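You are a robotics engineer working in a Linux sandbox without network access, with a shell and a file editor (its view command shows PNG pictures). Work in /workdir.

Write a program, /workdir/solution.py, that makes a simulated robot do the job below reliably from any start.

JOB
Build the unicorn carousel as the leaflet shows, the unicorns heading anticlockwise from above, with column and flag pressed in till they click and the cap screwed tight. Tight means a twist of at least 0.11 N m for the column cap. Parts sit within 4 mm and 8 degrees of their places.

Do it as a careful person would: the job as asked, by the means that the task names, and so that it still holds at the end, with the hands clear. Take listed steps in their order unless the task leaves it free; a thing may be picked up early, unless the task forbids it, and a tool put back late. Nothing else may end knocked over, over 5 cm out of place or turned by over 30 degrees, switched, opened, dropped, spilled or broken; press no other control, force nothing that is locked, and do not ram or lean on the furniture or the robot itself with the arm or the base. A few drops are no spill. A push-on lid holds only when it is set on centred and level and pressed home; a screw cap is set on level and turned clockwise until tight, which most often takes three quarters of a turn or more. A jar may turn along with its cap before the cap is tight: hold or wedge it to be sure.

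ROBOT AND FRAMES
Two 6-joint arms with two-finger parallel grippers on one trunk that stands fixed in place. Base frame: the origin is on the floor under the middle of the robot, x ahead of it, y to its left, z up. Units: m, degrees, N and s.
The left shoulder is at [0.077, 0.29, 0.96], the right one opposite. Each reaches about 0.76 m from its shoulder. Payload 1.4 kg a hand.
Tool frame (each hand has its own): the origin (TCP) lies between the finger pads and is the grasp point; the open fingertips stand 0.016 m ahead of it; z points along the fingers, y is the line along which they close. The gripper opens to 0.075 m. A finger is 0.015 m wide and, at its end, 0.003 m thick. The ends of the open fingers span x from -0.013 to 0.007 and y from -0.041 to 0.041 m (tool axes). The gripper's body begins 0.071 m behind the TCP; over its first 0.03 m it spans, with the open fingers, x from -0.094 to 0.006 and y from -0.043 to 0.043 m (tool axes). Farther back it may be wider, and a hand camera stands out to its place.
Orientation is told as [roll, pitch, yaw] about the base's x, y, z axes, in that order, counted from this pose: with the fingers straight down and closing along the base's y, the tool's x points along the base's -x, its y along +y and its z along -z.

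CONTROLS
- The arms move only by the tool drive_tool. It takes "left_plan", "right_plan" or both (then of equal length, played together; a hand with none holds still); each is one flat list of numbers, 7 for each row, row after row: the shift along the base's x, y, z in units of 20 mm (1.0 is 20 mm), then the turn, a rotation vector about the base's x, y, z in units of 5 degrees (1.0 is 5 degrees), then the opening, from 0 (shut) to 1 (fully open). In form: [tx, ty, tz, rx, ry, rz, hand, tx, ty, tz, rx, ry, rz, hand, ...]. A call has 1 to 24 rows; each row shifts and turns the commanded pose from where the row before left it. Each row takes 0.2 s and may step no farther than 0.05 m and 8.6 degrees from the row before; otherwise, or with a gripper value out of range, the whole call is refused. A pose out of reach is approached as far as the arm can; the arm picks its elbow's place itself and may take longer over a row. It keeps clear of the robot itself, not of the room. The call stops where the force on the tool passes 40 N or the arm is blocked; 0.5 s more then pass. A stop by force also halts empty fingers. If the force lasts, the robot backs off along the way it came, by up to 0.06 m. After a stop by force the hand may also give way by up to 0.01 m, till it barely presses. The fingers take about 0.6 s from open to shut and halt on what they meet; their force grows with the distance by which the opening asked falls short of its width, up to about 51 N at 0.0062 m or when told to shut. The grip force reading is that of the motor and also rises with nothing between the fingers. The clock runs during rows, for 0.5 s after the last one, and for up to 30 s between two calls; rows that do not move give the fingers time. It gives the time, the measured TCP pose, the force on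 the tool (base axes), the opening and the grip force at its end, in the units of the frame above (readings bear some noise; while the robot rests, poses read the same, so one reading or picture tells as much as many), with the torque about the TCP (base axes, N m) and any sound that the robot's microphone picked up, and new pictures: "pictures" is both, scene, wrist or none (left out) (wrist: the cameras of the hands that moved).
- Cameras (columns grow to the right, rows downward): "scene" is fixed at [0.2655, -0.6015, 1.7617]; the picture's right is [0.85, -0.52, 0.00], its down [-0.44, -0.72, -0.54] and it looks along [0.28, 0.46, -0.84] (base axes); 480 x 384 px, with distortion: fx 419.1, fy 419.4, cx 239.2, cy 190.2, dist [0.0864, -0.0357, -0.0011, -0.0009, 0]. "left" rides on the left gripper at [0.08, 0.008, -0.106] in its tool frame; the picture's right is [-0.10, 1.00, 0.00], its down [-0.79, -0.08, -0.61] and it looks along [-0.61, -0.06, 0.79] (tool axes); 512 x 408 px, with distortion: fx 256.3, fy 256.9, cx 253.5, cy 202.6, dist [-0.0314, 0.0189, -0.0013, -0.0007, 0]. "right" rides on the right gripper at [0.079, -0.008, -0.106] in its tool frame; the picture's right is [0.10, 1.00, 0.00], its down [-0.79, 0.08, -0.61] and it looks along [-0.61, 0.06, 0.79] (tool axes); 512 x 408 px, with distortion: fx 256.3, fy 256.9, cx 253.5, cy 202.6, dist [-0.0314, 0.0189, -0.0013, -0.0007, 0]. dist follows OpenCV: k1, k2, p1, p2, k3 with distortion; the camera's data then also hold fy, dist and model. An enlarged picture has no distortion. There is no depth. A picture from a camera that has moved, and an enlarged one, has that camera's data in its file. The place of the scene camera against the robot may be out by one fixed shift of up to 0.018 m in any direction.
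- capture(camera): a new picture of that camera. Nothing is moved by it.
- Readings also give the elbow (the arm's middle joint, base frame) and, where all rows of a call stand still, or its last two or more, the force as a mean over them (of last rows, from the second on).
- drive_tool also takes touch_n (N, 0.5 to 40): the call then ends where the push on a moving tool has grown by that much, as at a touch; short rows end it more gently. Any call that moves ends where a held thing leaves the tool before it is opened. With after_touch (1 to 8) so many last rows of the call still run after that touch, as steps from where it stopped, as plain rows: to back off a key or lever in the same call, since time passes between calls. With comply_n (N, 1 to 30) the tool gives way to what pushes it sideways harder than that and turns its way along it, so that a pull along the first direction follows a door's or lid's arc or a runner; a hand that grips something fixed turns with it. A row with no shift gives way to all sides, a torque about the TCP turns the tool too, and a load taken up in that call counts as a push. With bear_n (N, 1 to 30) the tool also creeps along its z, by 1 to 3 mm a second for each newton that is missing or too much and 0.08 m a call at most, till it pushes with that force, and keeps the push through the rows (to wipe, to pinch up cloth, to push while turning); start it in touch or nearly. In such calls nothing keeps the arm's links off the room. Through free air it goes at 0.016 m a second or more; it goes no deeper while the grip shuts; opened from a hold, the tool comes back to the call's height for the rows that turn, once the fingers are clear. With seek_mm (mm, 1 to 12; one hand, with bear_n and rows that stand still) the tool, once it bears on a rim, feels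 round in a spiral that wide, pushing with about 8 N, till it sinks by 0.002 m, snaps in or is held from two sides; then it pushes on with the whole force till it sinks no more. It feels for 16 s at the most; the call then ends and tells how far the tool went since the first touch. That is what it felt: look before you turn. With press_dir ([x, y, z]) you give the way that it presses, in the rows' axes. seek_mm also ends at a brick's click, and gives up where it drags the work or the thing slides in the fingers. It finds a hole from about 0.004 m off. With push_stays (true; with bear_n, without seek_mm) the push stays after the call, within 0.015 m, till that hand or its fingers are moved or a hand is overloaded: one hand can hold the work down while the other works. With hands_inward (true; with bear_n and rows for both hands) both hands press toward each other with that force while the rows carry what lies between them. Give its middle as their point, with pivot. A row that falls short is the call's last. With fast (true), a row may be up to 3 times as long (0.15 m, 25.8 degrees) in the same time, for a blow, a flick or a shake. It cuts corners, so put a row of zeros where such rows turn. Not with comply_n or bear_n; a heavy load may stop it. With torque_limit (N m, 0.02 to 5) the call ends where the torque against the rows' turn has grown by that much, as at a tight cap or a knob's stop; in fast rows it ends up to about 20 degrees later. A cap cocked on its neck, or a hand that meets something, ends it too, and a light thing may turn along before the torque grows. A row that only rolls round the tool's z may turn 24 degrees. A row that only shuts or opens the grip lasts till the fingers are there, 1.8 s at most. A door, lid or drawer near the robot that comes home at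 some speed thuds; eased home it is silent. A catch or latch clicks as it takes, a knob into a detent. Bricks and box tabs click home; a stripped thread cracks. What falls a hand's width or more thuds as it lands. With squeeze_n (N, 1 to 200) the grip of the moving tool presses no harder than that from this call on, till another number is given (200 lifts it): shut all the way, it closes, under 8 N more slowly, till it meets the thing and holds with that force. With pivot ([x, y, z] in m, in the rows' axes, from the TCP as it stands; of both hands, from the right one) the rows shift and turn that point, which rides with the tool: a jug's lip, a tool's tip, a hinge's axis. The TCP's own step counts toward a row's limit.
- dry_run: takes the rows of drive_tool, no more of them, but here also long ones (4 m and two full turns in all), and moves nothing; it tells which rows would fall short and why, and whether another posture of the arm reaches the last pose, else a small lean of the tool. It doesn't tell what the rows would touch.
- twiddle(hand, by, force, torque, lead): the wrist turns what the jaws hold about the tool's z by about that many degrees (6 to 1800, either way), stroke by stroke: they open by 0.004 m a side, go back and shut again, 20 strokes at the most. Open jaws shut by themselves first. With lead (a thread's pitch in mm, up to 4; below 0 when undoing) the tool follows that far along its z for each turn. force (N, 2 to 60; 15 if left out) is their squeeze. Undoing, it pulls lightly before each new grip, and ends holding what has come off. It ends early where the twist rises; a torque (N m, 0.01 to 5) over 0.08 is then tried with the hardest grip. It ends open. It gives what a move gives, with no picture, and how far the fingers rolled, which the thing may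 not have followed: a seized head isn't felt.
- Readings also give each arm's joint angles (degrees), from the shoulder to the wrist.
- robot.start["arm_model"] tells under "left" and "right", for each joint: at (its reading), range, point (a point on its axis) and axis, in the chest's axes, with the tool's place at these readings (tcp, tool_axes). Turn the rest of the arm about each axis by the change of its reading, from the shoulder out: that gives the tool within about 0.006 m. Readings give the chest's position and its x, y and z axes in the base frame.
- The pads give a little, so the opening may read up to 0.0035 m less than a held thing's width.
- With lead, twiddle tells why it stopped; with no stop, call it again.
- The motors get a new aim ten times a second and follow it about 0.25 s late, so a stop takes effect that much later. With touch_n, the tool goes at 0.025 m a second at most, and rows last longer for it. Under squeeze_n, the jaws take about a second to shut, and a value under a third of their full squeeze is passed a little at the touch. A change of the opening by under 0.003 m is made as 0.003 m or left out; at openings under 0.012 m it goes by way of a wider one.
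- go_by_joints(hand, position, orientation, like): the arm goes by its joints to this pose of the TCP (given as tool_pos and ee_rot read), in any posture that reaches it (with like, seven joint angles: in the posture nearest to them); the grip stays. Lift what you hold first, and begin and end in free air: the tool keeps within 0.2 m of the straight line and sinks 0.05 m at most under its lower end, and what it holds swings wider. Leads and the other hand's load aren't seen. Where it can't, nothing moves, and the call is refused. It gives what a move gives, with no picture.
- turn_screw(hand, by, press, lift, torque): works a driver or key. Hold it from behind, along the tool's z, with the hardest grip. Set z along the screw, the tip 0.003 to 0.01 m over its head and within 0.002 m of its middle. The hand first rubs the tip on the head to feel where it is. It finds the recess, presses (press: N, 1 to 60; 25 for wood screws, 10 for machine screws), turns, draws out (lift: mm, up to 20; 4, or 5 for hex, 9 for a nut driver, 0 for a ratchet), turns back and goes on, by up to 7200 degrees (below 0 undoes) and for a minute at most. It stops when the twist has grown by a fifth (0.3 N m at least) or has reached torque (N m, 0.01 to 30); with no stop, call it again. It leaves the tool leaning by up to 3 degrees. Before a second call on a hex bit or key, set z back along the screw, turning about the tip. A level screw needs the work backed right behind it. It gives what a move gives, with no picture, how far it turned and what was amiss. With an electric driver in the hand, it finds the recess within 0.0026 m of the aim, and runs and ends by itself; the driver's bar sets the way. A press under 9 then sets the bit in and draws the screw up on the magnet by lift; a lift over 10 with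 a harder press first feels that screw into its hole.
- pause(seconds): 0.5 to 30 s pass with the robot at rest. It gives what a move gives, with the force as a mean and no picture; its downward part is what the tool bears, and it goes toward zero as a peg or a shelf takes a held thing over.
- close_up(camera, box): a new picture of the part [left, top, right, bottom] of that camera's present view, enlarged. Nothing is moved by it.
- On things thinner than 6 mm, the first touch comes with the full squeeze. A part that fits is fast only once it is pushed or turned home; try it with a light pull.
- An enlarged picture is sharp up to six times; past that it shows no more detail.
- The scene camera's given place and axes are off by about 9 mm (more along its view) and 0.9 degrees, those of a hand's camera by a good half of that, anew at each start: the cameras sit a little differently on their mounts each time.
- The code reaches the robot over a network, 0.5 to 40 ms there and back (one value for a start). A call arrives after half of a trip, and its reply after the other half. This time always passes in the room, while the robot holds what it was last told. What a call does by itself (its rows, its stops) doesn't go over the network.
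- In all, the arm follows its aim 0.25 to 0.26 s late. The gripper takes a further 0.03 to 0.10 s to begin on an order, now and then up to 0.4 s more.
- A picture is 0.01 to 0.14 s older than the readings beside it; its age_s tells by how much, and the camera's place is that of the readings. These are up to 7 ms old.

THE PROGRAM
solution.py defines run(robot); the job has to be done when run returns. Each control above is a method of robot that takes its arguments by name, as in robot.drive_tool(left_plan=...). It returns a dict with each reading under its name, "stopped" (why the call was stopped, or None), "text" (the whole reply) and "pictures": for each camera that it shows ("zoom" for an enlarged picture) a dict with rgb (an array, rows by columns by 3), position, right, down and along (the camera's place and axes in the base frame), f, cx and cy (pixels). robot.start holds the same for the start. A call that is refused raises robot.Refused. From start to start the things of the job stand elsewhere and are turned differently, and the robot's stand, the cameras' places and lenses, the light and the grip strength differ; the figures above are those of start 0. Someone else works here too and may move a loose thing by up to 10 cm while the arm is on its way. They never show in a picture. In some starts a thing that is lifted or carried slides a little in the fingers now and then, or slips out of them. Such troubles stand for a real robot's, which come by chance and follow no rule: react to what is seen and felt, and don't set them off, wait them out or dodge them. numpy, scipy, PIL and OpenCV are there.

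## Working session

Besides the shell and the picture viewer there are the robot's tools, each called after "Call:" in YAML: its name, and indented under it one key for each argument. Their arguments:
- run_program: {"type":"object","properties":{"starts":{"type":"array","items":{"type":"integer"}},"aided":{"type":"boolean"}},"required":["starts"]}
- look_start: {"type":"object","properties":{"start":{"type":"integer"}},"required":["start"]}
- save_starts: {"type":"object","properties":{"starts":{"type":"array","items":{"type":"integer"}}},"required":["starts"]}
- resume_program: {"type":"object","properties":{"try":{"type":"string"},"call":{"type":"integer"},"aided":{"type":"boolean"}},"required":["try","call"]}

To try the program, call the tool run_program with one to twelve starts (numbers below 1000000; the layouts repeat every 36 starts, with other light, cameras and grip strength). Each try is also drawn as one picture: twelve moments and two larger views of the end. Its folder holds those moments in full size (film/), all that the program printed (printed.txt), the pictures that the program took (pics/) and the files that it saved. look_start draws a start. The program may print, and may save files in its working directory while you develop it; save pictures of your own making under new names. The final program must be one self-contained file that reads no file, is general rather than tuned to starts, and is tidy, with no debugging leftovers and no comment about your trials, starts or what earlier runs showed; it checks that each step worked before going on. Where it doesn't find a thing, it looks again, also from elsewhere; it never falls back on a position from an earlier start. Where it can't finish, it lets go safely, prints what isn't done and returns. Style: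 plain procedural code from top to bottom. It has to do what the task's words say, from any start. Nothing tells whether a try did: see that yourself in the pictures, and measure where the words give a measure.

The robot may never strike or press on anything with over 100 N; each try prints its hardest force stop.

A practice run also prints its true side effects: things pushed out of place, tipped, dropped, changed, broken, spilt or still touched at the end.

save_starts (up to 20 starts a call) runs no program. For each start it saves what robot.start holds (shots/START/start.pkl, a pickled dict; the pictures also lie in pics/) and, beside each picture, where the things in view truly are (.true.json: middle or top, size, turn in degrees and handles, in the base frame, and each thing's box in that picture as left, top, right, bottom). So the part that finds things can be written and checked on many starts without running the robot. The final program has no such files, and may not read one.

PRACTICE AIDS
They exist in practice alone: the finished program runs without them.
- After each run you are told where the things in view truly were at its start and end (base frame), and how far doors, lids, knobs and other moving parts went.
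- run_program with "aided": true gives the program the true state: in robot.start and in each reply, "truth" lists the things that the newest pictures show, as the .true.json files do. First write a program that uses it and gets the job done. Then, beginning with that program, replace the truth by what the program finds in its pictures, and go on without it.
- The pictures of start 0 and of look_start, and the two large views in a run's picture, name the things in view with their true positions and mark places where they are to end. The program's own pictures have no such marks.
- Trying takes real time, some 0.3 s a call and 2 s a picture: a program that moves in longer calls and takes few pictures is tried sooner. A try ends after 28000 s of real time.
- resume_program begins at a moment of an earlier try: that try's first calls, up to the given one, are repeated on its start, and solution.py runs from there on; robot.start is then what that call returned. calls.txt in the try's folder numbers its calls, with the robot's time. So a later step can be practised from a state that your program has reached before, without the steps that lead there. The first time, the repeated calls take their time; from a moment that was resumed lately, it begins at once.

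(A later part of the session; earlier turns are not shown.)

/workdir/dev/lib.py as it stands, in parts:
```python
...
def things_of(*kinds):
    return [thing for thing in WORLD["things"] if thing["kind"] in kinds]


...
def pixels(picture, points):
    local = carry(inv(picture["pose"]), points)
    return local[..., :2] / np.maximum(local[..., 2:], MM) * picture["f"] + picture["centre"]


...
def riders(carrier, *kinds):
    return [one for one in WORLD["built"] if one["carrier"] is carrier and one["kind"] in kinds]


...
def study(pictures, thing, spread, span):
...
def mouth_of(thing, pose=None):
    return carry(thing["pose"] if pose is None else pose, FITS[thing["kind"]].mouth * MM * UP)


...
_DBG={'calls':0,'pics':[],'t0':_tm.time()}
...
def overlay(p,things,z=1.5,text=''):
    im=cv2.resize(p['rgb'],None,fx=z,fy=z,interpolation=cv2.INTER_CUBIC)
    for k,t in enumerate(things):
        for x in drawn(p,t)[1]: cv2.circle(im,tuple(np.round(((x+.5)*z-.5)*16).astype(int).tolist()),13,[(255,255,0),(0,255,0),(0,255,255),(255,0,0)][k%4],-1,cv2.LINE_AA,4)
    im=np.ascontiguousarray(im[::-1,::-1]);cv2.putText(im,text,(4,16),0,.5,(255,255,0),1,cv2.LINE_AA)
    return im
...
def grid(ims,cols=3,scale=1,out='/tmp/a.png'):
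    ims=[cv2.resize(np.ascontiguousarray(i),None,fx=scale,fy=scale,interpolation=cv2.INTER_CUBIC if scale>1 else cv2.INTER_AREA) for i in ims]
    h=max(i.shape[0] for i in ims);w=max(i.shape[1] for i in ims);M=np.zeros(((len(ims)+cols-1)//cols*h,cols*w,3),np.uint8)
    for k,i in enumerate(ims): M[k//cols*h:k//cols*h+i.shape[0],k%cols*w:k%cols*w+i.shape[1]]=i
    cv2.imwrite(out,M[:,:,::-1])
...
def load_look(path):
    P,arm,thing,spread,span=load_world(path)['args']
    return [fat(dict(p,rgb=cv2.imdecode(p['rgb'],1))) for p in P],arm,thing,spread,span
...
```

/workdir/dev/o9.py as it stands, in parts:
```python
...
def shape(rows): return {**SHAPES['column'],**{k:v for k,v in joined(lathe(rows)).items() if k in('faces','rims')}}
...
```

View /tmp/a.png

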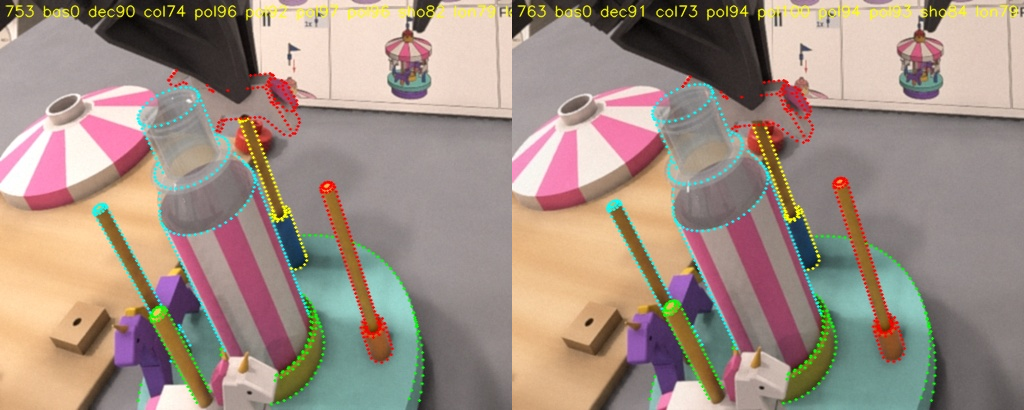

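```bash
cd /workdir && cat dev/fits.py dev/crop.py && sed -n 1,200p dev/debug.py && ls runs/069_start11/looks | head -400 | tr '\n' ' '
```

```text
import sys,glob,cv2,numpy as np,os
from lib import grid
# usage: fits.py cols scale run:n,n,... (n = call number; takes the last fit picture at or before n; n* takes the last two)
ims=[]
for a in sys.argv[3:]:
    r,ns=a.split(':');d=glob.glob(f'/workdir/runs/{r}*')[0];F=sorted(glob.glob(d+'/fit/*.jpg'));N=[int(os.path.basename(f)[:4]) for f in F]
    for n in ns.split(','):
        k=max(i for i,x in enumerate(N) if x<=int(n.rstrip('*')))
        ims+=[cv2.imread(f)[:,:,::-1] for f in F[k-n.count('*'):k+1]]
grid(ims,int(sys.argv[1]),float(sys.argv[2]))
import sys,glob,cv2,numpy as np
from lib import grid
# crop.py cols scale run:n:x0,y0,x1,y1 (in the upright fit picture)
ims=[]
for a in sys.argv[3:]:
    r,n,b=a.split(':');d=glob.glob(f'/workdir/runs/{r}*')[0];im=cv2.imread(f'{d}/fit/{int(n):04d}.jpg')[:,:,::-1];x0,y0,x1,y1=map(int,b.split(','))
    ims.append(im[y0:y1,x0:x1])
grid(ims,int(sys.argv[1]),float(sys.argv[2]))
import pickle as _pk, time as _tm, os as _os
np.set_printoptions(precision=2,suppress=True,linewidth=170)
_DBG={'calls':0,'pics':[],'t0':_tm.time()}
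def say(*a):
    with open('log.txt','a') as f: print(f"[{_DBG['calls']}|{WORLD.get('reply',{}).get('clock',0):.0f}]",*a,file=f)
def trace(arm,plan,reply):
    _DBG['calls']+=1
    if [l for l in reply['text'].splitlines() if not l.startswith(('left_','right_','chest','clock','stops so')) and 'allow a turn' not in l]: say('EVENT',arm['side'],[l for l in reply['text'].splitlines() if not l.startswith(('left_','right_','chest','clock','stops so')) and 'allow a turn' not in l])
def mm(v): return np.round(np.asarray(v)*1e3,1)
def dg(v): return np.round(np.asarray(v)/DEG,2)
def md(v): return f'{mm(v[:3])}{dg(v[3:])}'
def radial(arm,v):
    u=unit((arm['held']['pose'][:3,3]-arm['root'][:3,3])[:2]);return mm([v@u,v@[-u[1],u[0]]])
def keep(name,obj): _pk.dump(obj,open(name+'.pkl','wb'))
def load(path): return _pk.load(open(path,'rb'))
def slim(p): return {**{k:p[k] for k in ('rgb','f','centre','hands')},'pose':p['pose'].copy(),'side':p['arm']['side'] if 'arm' in p else p['side'],'n':p.get('n',-1),'scale':p.get('scale',p['f']/.4),'loads':[dict(kind=l['kind'],pose=l['pose'].copy()) for l in p.get('loads',[])]}
def fat(p):
    p=dict(p);p['smooth']=cv2.GaussianBlur(p['rgb'].astype(np.float32),(0,0),.8);p['pose']=p['pose'].copy();p.setdefault('scale',p['f']/.4);p['loads']=[dict(l,shape=SHAPES[l['kind']]) for l in p.get('loads',[])]
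    for a in WORLD['arms']:
        if a['side']==p['side']: p['arm']=a
    return p
def snapped(p,told):
    _DBG['calls']+=1;p['n']=_DBG['calls'];a=p['arm']
    p['drift']=difference(standing(told['position'],told['along'],told['right']),tool_pose(a['stand'],a['read'])@a['given mount'])
    if _DBG.get('keep'): _DBG['pics'].append(dict(slim(p),tag=_DBG.get('tag')))
def overlay(p,things,z=1.5,text=''):
    im=cv2.resize(p['rgb'],None,fx=z,fy=z,interpolation=cv2.INTER_CUBIC)
    for k,t in enumerate(things):
        for x in drawn(p,t)[1]: cv2.circle(im,tuple(np.round(((x+.5)*z-.5)*16).astype(int).tolist()),13,[(255,255,0),(0,255,0),(0,255,255),(255,0,0)][k%4],-1,cv2.LINE_AA,4)
    im=np.ascontiguousarray(im[::-1,::-1]);cv2.putText(im,text,(4,16),0,.5,(255,255,0),1,cv2.LINE_AA)
    return im
def fitted(pictures,ts,cues):
    _DBG['cues']=cues
    if _DBG.get('draw'):
        _os.makedirs('fit',exist_ok=True)
        for i,p in enumerate(pictures):
            cv2.imwrite(f"fit/{p.get('n',0):04d}.jpg",overlay(p,ts,1,f"{p.get('n')} "+' '.join(f"{t['kind'][:3]}{t['match'][i]*100:.0f}" for t in ts))[:,:,::-1])
def grid(ims,cols=3,scale=1,out='/tmp/a.png'):
    ims=[cv2.resize(np.ascontiguousarray(i),None,fx=scale,fy=scale,interpolation=cv2.INTER_CUBIC if scale>1 else cv2.INTER_AREA) for i in ims]
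    h=max(i.shape[0] for i in ims);w=max(i.shape[1] for i in ims);M=np.zeros(((len(ims)+cols-1)//cols*h,cols*w,3),np.uint8)
    for k,i in enumerate(ims): M[k//cols*h:k//cols*h+i.shape[0],k%cols*w:k%cols*w+i.shape[1]]=i
    cv2.imwrite(out,M[:,:,::-1])
def begin(robot):
    WORLD['robot']=robot;WORLD['arms']=[new_arm('left',1,robot.start),new_arm('right',-1,robot.start)];take_readings(robot.start)
def save_world(name):
    shapes=bare();keep(name,dict(arms=WORLD['arms'],things=WORLD['things'],extra={k:v for k,v in WORLD.items() if k not in ('robot','arms','things','reply','tiles','calibration')}));say('saved',name)
    for t,s in zip(WORLD['things'],shapes): t['shape']=s
def load_world(path,robot=None):
    D=load(path);WORLD.update(D['extra']);WORLD['arms']=D['arms'];WORLD['things']=D['things']
    if things_of('room'):
        things_of('room')[0]['kind']='stand';new_thing('walls',shift(*things_of('base')[0]['pose'][:2,3],TABLE))
    for t in D['things']: t['shape']=SHAPES[t['kind']];t.setdefault('lean',np.eye(4));t.setdefault('squash',np.eye(4))
    things_of('base')[0].setdefault('home',shift(*things_of('base')[0]['pose'][:2,3],TABLE))
    if 'middle' not in D['extra']: WORLD['middle']=things_of('base')[0]['pose'][:2,3];WORLD['clicked']=any(t['placed'] for t in things_of('column'))
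    if robot: WORLD['robot']=robot;take_readings(robot.start)
    return D
def bare():
    shapes=[t.pop('shape') for t in WORLD['things']]
    return shapes
def looked(pictures,arm,thing,spread,span):
    if not _DBG.get('looks'): return
    _os.makedirs('looks',exist_ok=True);shapes=bare()
    P=[dict(slim(p),rgb=cv2.imencode('.jpg',p['rgb'],[cv2.IMWRITE_JPEG_QUALITY,97])[1]) for p in pictures]
    keep(f"looks/{_DBG['calls']:04d}",dict(arms=WORLD['arms'],things=WORLD['things'],extra=dict(built=WORLD.get('built',[])),args=(P,arm,thing,spread,span)))
    for t,s in zip(WORLD['things'],shapes): t['shape']=s
def load_look(path):
    P,arm,thing,spread,span=load_world(path)['args']
    return [fat(dict(p,rgb=cv2.imdecode(p['rgb'],1))) for p in P],arm,thing,spread,span
def tell(tag,arm=None,names=('roof flag','column cap','striped column','carousel deck','carousel base')):
    T=WORLD['robot'].capture(camera='scene');_DBG['calls']+=1;L=T.get('truth')
    if L is None: return
    L=L['things'] if isinstance(L,dict) else L
    d={t['name']:t for t in L}
    say(tag,*[f"{n[-4:]} {np.round(np.array(d[n]['centre'])*1000).astype(int)} {d[n]['yaw']} t{d[n].get('tilt')}" for n in names if n in d])
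def resumed(robot):
    if 'from' not in _DBG: return 0
    load_world('/workdir/runs/'+_DBG['from'][0]+'.pkl',robot);_DBG.get('fix',lambda:0)()
    return _DBG['from'][1]
_DBG['looks']=1;_DBG['save']=1;_DBG['draw']=1

_new_arm=new_arm
def new_arm(side,sign,start):
    if 'from' not in _DBG: return _new_arm(side,sign,start)
    return dict([a for a in load('/workdir/runs/'+_DBG['from'][0]+'.pkl')['arms'] if a['side']==side][0],held=None)
0100.pkl 0106.pkl 0110.pkl 0117.pkl 0123.pkl 0127.pkl 0132.pkl 0138.pkl 0142.pkl 0146.pkl 0151.pkl 0155.pkl 0163.pkl 0171.pkl 0178.pkl 0181.pkl 0184.pkl 0187.pkl 0190.pkl 0194.pkl 0198.pkl 0207.pkl 0212.pkl 0215.pkl 0218.pkl 0221.pkl 0224.pkl 0229.pkl 0232.pkl 0235.pkl 0239.pkl 0252.pkl 0266.pkl 0271.pkl 0283.pkl 0291.pkl 0294.pkl 0297.pkl 0302.pkl 0305.pkl 0309.pkl 0313.pkl 0319.pkl 0328.pkl 0333.pkl 0336.pkl 0339.pkl 0342.pkl 0346.pkl 0350.pkl 0359.pkl 0364.pkl 0367.pkl 0370.pkl 0373.pkl 0377.pkl 0382.pkl 0392.pkl 0400.pkl 0407.pkl 0410.pkl 0413.pkl 0416.pkl 0420.pkl 0426.pkl 0436.pkl 0444.pkl 0449.pkl 0452.pkl 0455.pkl 0458.pkl 0462.pkl 0466.pkl 0475.pkl 0480.pkl 0483.pkl 0486.pkl 0489.pkl 0493.pkl 0497.pkl 0506.pkl 0511.pkl 0514.pkl 0517.pkl 0521.pkl 0525.pkl 0530.pkl 0539.pkl 0544.pkl 0551.pkl 0554.pkl 0557.pkl 0561.pkl 0565.pkl 0570.pkl 0579.pkl 0587.pkl 0590.pkl 0593.pkl 0596.pkl 0599.pkl 0602.pkl 0604.pkl 0608.pkl 0612.pkl 0619.pkl 0624.pkl 0628.pkl 0631.pkl 0634.pkl 0637.pkl 0641.pkl 0645.pkl 0653.pkl 0658.pkl 0661.pkl 0664.pkl 0667.pkl 0671.pkl 0685.pkl 0693.pkl 0697.pkl 0700.pkl 0703.pkl 0706.pkl 0709.pkl 0712.pkl 0715.pkl 0718.pkl 0724.pkl 0727.pkl 0730.pkl 0733.pkl 0737.pkl 0740.pkl 0743.pkl 0746.pkl 0753.pkl 0760.pkl 0763.pkl 0766.pkl 0769.pkl 0772.pkl 0779.pkl 0782.pkl 0785.pkl 0788.pkl 0791.pkl 0805.pkl 0809.pkl 0812.pkl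 0815.pkl 0818.pkl 0825.pkl 0828.pkl 0831.pkl 0834.pkl 0841.pkl 0844.pkl 0847.pkl 0850.pkl 0853.pkl 0856.pkl 0859.pkl 0862.pkl 0868.pkl 0871.pkl 0874.pkl 0877.pkl 0884.pkl 0887.pkl 0890.pkl 0893.pkl 0896.pkl 0913.pkl 0916.pkl 0927.pkl 0931.pkl 0934.pkl 0937.pkl 0940.pkl 0943.pkl 0950.pkl 0953.pkl 0956.pkl 0959.pkl 0962.pkl 0969.pkl 0976.pkl 0979.pkl 0982.pkl 0985.pkl 0988.pkl 0995.pkl 0998.pkl 1001.pkl 1004.pkl 1011.pkl 1014.pkl 1017.pkl 1020.pkl 1027.pkl 1030.pkl 1033.pkl 1036.pkl 1052.pkl 1055.pkl 1066.pkl 1078.pkl 1098.pkl 1110.pkl 1113.pkl 1124.pkl 1140.pkl 1143.pkl 1160.pkl 1164.pkl 1182.pkl 1185.pkl 
```

```bash
cd /workdir && cat src/60_vision*
```

```text
# ------------------------------------------------------------------------------ fitting outlines

SLIDE = 110


def snap(arm, centre=None, radius=1.0):
    """An undistorted picture from the hand's camera, enlarged round a point if one is given."""
    camera, lens, size = tool_now(arm) @ arm["mount"], arm["lens"], arm["size"]
    local = 0.4 * UP if centre is None else carry(inv(camera), centre)
    span = 2 * max(radius, 0.07) * lens["f"] * norm(local) / local[2] ** 2
    half = size / 2 * np.clip(span / size[1], 1 / 6, 1)
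    middle = np.clip(local[:2] / local[2] * lens["f"] + [lens["cx"], lens["cy"]], half, size - half)
    corners = np.r_[middle - half, middle + half].tolist()
    told = WORLD["robot"].close_up(camera=arm["side"], box=corners)["pictures"]["zoom"]
    own = moved_balls(tool_now(arm), hand_balls(arm["width"])[:IN_VIEW])
    picture = {"rgb": told["rgb"], "f": told["f"], "centre": np.array([told["cx"], told["cy"]]),
               "pose": camera, "arm": arm, "scale": told["f"] / norm(local),
               "smooth": cv2.GaussianBlur(told["rgb"].astype(np.float32), (0, 0), 0.8),
               "hands": np.r_[own, arm_balls(other(arm), posture(other(arm)), other(arm)["width"])],
               "loads": [one["held"] for one in WORLD["arms"] if one["held"]]}
    snapped(picture, told)  #D
    return picture


def pixels(picture, points):
    local = carry(inv(picture["pose"]), points)
    return local[..., :2] / np.maximum(local[..., 2:], MM) * picture["f"] + picture["centre"]


def rays(picture, spots):
    flat = (np.asarray(spots, float) - picture["centre"]) / picture["f"]
    return unit(np.insert(flat, 2, 1, axis=-1)) @ picture["pose"][:3, :3].T


def on_level(picture, spots, height):
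    """Where the rays through these pixels meet a level plane."""
    eye, along = picture["pose"][:3, 3], rays(picture, spots)
    return eye + along * (height - eye[2]) / np.minimum(along[..., 2:], -0.01)


def hidden_by_shape(shape, points, eye):
    """Which points, in the shape's frame, it hides from the eye."""
    way, hidden = eye - points, np.zeros(len(points), bool)
    with np.errstate(all="ignore"):
        for cx, cy, r0, z0, r1, z1 in shape["faces"]:
            x, y = points[:, 0] - cx, points[:, 1] - cy
            if abs(z1 - z0) < 1e-6:
                t = (z0 - points[:, 2]) / way[:, 2]
                r = np.hypot(x + t * way[:, 0], y + t * way[:, 1])
                hidden |= (t > 0) & (t < 1) & ((r - r0) * (r - r1) < 0)
                continue
            slope = (r1 - r0) / (z1 - z0)
            r, growth = r0 + slope * (points[:, 2] - z0), slope * way[:, 2]
            a = way[:, 0] ** 2 + way[:, 1] ** 2 - growth ** 2
            b = x * way[:, 0] + y * way[:, 1] - r * growth
            root = np.sqrt(b * b - a * (x * x + y * y - r * r))
            for t in ((-b - root) / a, (-b + root) / a):
                z = points[:, 2] + t * way[:, 2]
                hidden |= (t > 0) & (t < 1) & ((z - z0) * (z - z1) < 0)
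        for planes in shape["blocks"]:
            rate = way @ planes[:, :3].T + 1e-12
            t = (planes[:, 3] - 0.2 * MM - points @ planes[:, :3].T) / rate
            hidden |= np.where(rate < 0, t, 0).max(1) < np.where(rate > 0, t, 1).min(1)
    return hidden


def hidden_by_balls(spheres, points, eye):
    way, centres = points - eye, spheres[:, :3] - eye
    length, dots = np.sum(way ** 2, axis=-1)[..., None], way @ centres.T
    t = np.clip(dots / length, 0, 1)
    return (np.sum(centres ** 2, axis=1) - 2 * t * dots + t * t * length
            < spheres[:, 3] ** 2).any(-1)


def hidden_by_solids(things, points, eyes):
    """A rough test for many eyes at once; gives a row for each eye."""
    hidden = np.zeros((len(eyes), len(points)), bool)
    for thing in things:
        back = inv(thing["pose"])
        origins = carry(back, eyes)[:, None]
        way = carry(back, points) - origins + 1e-9
        for solid in thing["shape"]["solids"]:
            start, half = origins - solid[:3], solid[3:6] + solid[6] * np.array([1, 1, 0])
            low, high = (-half - start) / way, (half - start) / way
            enter = np.minimum(low, high).max(-1).clip(0)
            leave = np.maximum(low, high).min(-1).clip(None, 0.98)
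            hit = enter < leave
            if solid[6]:
                t = -np.sum(start[..., :2] * way[..., :2], -1) / np.sum(way[..., :2] ** 2, -1)
                nearest = start + np.clip(t, enter, leave)[..., None] * way
                hit &= norm(nearest[..., :2], axis=-1) < solid[6]
            hidden |= hit
    return hidden


def hidden_by_things(things, points, eye):
    hidden = np.zeros(len(points), bool)
    for thing in things:
        bound = np.r_[middle_of(thing), thing["shape"]["radius"]][None]
        near = hidden_by_balls(bound, points, eye) & ~hidden
        if near.any():
            back = inv(thing["pose"] @ thing.get("squash", np.eye(4)))
            hidden[near] = hidden_by_shape(thing["shape"], carry(back, points[near]),
                                           carry(back, eye))
    return hidden


def outline(shape, eye, gap):
    """Points and tangents of the edges that the shape shows to the eye, in its own frame."""
    rows = []
    for cx, cy, r, z, out, up in shape["rims"]:
        count = int(np.clip(2 * np.pi * r / gap, 12, 120))
        c, s = [f(np.arange(count) * 2 * np.pi / count) for f in (np.cos, np.sin)]
        rows.append(np.c_[cx + r * c, cy + r * s, z + 0 * c, -s, c, 0 * c,
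                          out * c, out * s, up + 0 * c])
    lines = [np.r_[ends, 0, 0, 0] for ends in shape["lines"]]
    for cx, cy, r0, z0, r1, z1 in shape["faces"]:
        if z1 - z0 > 2 * MM:
            slope = (r1 - r0) / (z1 - z0)
            cosine = (r0 + slope * (eye[2] - z0)) / (np.hypot(eye[0] - cx, eye[1] - cy) + 1e-9)
            for sign in (1, -1) if abs(cosine) < 0.95 else ():
                angle = bearing(eye - [cx, cy, 0]) + sign * np.arccos(cosine)
                c, s = np.cos(angle), np.sin(angle)
                lines.append(np.array([cx + r0 * c, cy + r0 * s, z0,
                                       cx + r1 * c, cy + r1 * s, z1, c, s, -slope]))
    for row in lines:
        way = row[3:6] - row[:3]
        count = int(np.clip(norm(way) / gap, 1, 60))
        points = row[:3] + way * (np.arange(count)[:, None] + 0.5) / count
        rows.append(np.c_[points, np.tile(np.r_[unit(way), row[6:]], (count, 1))])
    rows = np.concatenate(rows)
    rows = rows[~hidden_by_shape(shape, rows[:, :3] + 0.25 * MM * rows[:, 6:], eye)]
    return rows[:, :3], rows[:, 3:6]


def projected(picture, thing):
    """The points of a thing's outline: in its frame, in the picture, and their normals there."""
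    squash, eye = thing.get("squash", np.eye(4)), picture["pose"][:3, 3]
    pose = thing["pose"] @ squash
    gap = 5 * norm(middle_of(thing) - eye) / picture["f"]
    local, tangents = outline(thing["shape"], carry(inv(pose), eye), gap)
    spots = pixels(picture, carry(pose, local))
    along = unit(pixels(picture, carry(pose, local + 1e-4 * tangents)) - spots)
    return carry(squash, local), spots, along @ [[0, 1], [-1, 0]]


def drawn(picture, thing):
    """Like projected(), but only what nothing else hides.

    A standing pole is also left out close to a held part, whose edges would be taken for its tip.
    """
    local, spots, normals = projected(picture, thing)
    points, eye = carry(thing["pose"], local), picture["pose"][:3, 3]
    keep = (spots > 4).all(1) & (spots < np.array(picture["rgb"].shape[1::-1]) - 5).all(1)
    keep &= ~hidden_by_balls(picture["hands"], points, eye)
    for load in picture["loads"] if thing["kind"] == "pole" and thing["placed"] else ():
        veil = moved_balls(load["pose"], load["shape"]["balls"] + [0, 0, 0, 3.5 * MM])
        keep &= ~hidden_by_balls(veil, points, eye)
    others = [one for one in all_but(thing, thing.get("original")) if one.get("sure")]
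    keep[keep] = ~hidden_by_things(others, points[keep] + 0.3 * MM * unit(eye - points[keep]), eye)
    return local[keep], spots[keep], normals[keep]


def sample(image, spots):
    return cv2.remap(image, *spots.astype(np.float32).transpose(2, 0, 1), cv2.INTER_LINEAR,
                     borderMode=cv2.BORDER_REPLICATE)


def edge_maps(picture):
    """How much there is of an edge at each pixel, for twelve directions; with a margin of SLIDE."""
    if "edges" not in picture:
        gx, gy = [cv2.Sobel(picture["smooth"], -1, *way, scale=0.125) for way in ((1, 0), (0, 1))]
        xx, xy, yy = (gx * gx).sum(2), (gx * gy).sum(2), (gy * gy).sum(2)
        maps = []
        for angle in np.arange(12) * np.pi / 12:
            c, s = float(np.cos(angle)), float(np.sin(angle))
            share = (xx * c * c + 2 * xy * c * s + yy * s * s) / (xx + yy + 25)
            maps.append(np.pad(cv2.GaussianBlur(share ** 3, (0, 0), 1.3), SLIDE))
        picture["edges"] = np.array(maps)
    return picture["edges"]


def directions(normals):
    return np.round(bearing(normals) * 12 / np.pi).astype(int) % 12


def best_slide(picture, things, doubt):
    """The shift in pixels that lays the outlines of things, which may be off by doubt, best."""
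    scale = picture["f"] / norm(middle_of(things[-1]) - picture["pose"][:3, 3])
    reach = int(np.clip(doubt * scale, 2, SLIDE))
    size, away = 2 * reach + 1, np.linspace(-1, 1, 2 * reach + 1) ** 2
    scores, maps = np.full((size, size), 1e-6, np.float32), edge_maps(picture)
    for thing in things:
        _, spots, normals = drawn(picture, thing)
        for (x, y), way in zip(np.round(spots).astype(int) + SLIDE - reach, directions(normals)):
            scores += maps[way, y:y + size, x:x + size]
    scores *= 1 - 0.12 * (away + away[:, None])
    return np.array(np.unravel_index(scores.argmax(), scores.shape))[::-1] - reach


def find_edges(picture, thing, reach, slide=0):
    """For each point of the outline, the three strongest edges across it."""
    local, spots, normals = drawn(picture, thing)
    if len(local) < 5:
        return None
    steps = np.arange(-reach - 1, reach + 1.01, 0.5)
    across = (spots + slide)[:, None] + steps[:, None] * normals[:, None]
    along = normals[:, None, ::-1] * [1, -1]
    profile = sum(sample(picture["smooth"], across + k * along) for k in (-1, 0, 1)) / 3
    slope = cv2.GaussianBlur(norm(profile[:, 2:] - profile[:, :-2], axis=2), (5, 1), 1)
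    before, here, after = slope[:, :-2], slope[:, 1:-1], slope[:, 2:]
    peaks = np.where((here > before) & (here >= after), here, 0)
    top = np.arange(len(local))[:, None], np.argsort(-peaks, axis=1)[:, :3]
    offsets = steps[2:-2] + 0.25 * (before - after) / np.minimum(before - 2 * here + after, -1e-6)
    power = peaks[top]
    found = power > np.maximum(2.5, 0.2 * power[:, :1])
    levels = np.where(found, offsets[top], 1e3) + np.sum(normals * (spots + slide), 1)[:, None]
    return {"picture": picture, "thing": thing, "local": local, "normals": normals,
            "levels": levels, "power": power * found, "slide": slide}


def misfit(cue, slide=0):
    """How far each point of the outline lies from its nearest edge, and how strong that is."""
    spots = pixels(cue["picture"], carry(cue["thing"]["pose"], cue["local"])) + slide
    errors = np.sum(cue["normals"] * spots, 1)[:, None] - cue["levels"]
    nearest = np.arange(len(errors)), abs(errors).argmin(1)
    return errors[nearest], cue["power"][nearest]


def near(subject, shifts, turns, pose=None, reference=None):
    """A belief that a thing or camera has a pose, maybe relative to another, within mm and deg."""
    spread = np.r_[np.broadcast_to(shifts, 3) * MM, np.broadcast_to(turns, 3) * DEG]
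    return subject, reference, subject["pose"].copy() if pose is None else pose, spread


def improve(cues, beliefs, scale):
    """One Gauss-Newton step on the poses that the beliefs are about; gives the information."""
    free = list({id(belief[0]): belief[0] for belief in beliefs}.values())
    slots = {id(one): slice(6 * i, 6 * i + 6) for i, one in enumerate(free)}
    rows, errors = [], []

    def add(error, blocks):
        row = np.zeros((len(error), 6 * len(free)))
        for one, block in blocks:
            if id(one) in slots:
                row[:, slots[id(one)]] = block
        rows.append(row)
        errors.append(error)

    for cue in cues:
        picture, thing, normals = cue["picture"], cue["thing"], cue["normals"]
        error, power = misfit(cue, cue["slide"])
        weight = (np.sqrt(np.minimum(power / 12, 1) * min(1, 80 / len(error)))
                  / (1 + (error / scale) ** 2))
        error = error - np.sum(normals * cue["slide"], 1)
        cue["slide"] = 0
        points = carry(thing["pose"], cue["local"])
        local = carry(inv(picture["pose"]), points)
        pull = np.c_[normals, -np.sum(normals * local[:, :2], 1) / local[:, 2]]
        pull = pull * (weight * picture["f"] / local[:, 2])[:, None] @ picture["pose"][:3, :3].T
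        add(weight * error, [(one, sign * np.c_[pull, np.cross(points - one["pose"][:3, 3], pull)])
                             for one, sign in ((thing, 1), (picture, -1))])
    for subject, reference, pose, spread in beliefs:
        expected = pose if reference is None else reference["pose"] @ pose
        own = np.kron(np.eye(2), expected[:3, :3].T) / spread[:, None]
        blocks = [(subject, own)]
        if reference is not None:
            lever = np.eye(6)
            lever[:3, 3:] = np.cross(np.eye(3), expected[:3, 3] - reference["pose"][:3, 3]).T
            blocks.append((reference, -own @ lever))
        add(own @ difference(subject["pose"], expected), blocks)
    matrix = np.concatenate(rows)
    information = matrix.T @ matrix
    step = -np.linalg.solve(information, matrix.T @ np.concatenate(errors))
    for one in free:
        one["pose"] = nudged(one["pose"], step[slots[id(one)]])
    return information


def fit(pictures, searches, beliefs):
    """Lay outlines on the pictures' edges. searches: groups of things and how far off each may be.

    Each thing's "match" then tells, for each picture, the share of its outline that fits.
    """
    things, cues = [thing for group, _ in searches for thing in group], []
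    for picture, (group, doubt) in itertools.product(pictures, searches):
        slide = best_slide(picture, group, doubt) if doubt else 0
        cues += [find_edges(picture, thing, 8, slide) for thing in group]
    for reach, scales in ((0, (5, 5, 4)), (8, (4, 3, 2)), (5, (2, 1.5, 1)), (3, (0.8, 0.8))):
        if reach:
            cues = [find_edges(picture, thing, reach) for picture in pictures for thing in things]
        for scale in scales:
            information = improve([cue for cue in cues if cue], beliefs, scale)
    for i, thing in enumerate(things):
        own = cues[i::len(things)]
        thing["match"] = np.array([np.mean(abs(misfit(cue)[0]) < 1.2) if cue else 0 for cue in own])
        thing["points"] = np.array([len(cue["local"]) if cue else 0 for cue in own])
    fitted(pictures, things, cues)  #D
    return information


def share_of(things, which=slice(None)):
    """The share of these things' outlines that lay on edges in some pictures of the last fit."""
    return (sum(np.sum((thing["match"] * thing["points"])[which]) for thing in things)
            / (sum(np.sum(thing["points"][which]) for thing in things) + 10))
```

```bash
cd /workdir && cat > dev/u1.py <<'EOF'
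import sys
from lib import *
from lib import _DBG
import lib
_DBG['draw']=0;_DBG['looks']=0;lib.say=print
ims=[]
for a in sys.argv[2:]:
    r,ns=a.split(':')
    for n in ns.split(','):
        P,arm,thing,spread,span=load_look(f'/workdir/runs/{r}/looks/{int(n):04d}.pkl')
        for p in P: p['loads']=[thing]
        study(P,thing,spread,span)
        for p in P:
            c=pixels(p,mouth_of(thing));s=p['f']/norm(mouth_of(thing)-p['pose'][:3,3])*.045;z=250/s
            H,W=p['rgb'].shape[:2]
            for draw in (0,1):
                im=overlay(p,[thing]+riders(things_of('deck')[0],'pole') if draw else [],z)
                cx,cy=(W-c[0])*z,(H-c[1])*z
                im=cv2.getRectSubPix(im,(480,440),(float(cx),float(cy-40)))
                cv2.putText(im,f'{r[4:]} {n}',(4,16),0,.5,(255,255,0),1)
                ims.append(im)
grid(ims,4,float(sys.argv[1]))
EOF
./py u1.py 1 069_start11:753,763
```

```text
  axle 0.77 0.79 [288 316] base [-0.   0.2  1.4][-0.    0.01  0.  ] cam [-0.   0.4 -0.7][ 0.14 -0.02  0.04] deck [0.14 0.17]
  spin found -2 [372. 366. 332. 178.]
look white unicorn [0.68 0.45] [127 104] [-0.  0.  0.][-0.01  0.05 -0.25]
  poles 0.83[-0.1  0.2] 0.79[ 0.  -0.3] 0.84[-0.1 -0.1] 0.88[0.  0.6]
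  axle 0.81 0.73 [293 315] base [ 0.2 -0.2  0.9][ 0.01  0.07 -0.  ] cam [ 0.6 -0.4  0.2][ 0.18  0.27 -0.11] deck [0.09 0.94]
look white unicorn [0.69 0.45] [127  93] [ 0.1 -0.1  0.1][-0.21 -0.15  0.17]
  poles 0.75[-0.1  0.3] 0.83[-0.8 -0.5] 0.83[-0.2 -0.3] 0.86[0.1 0.3]
```

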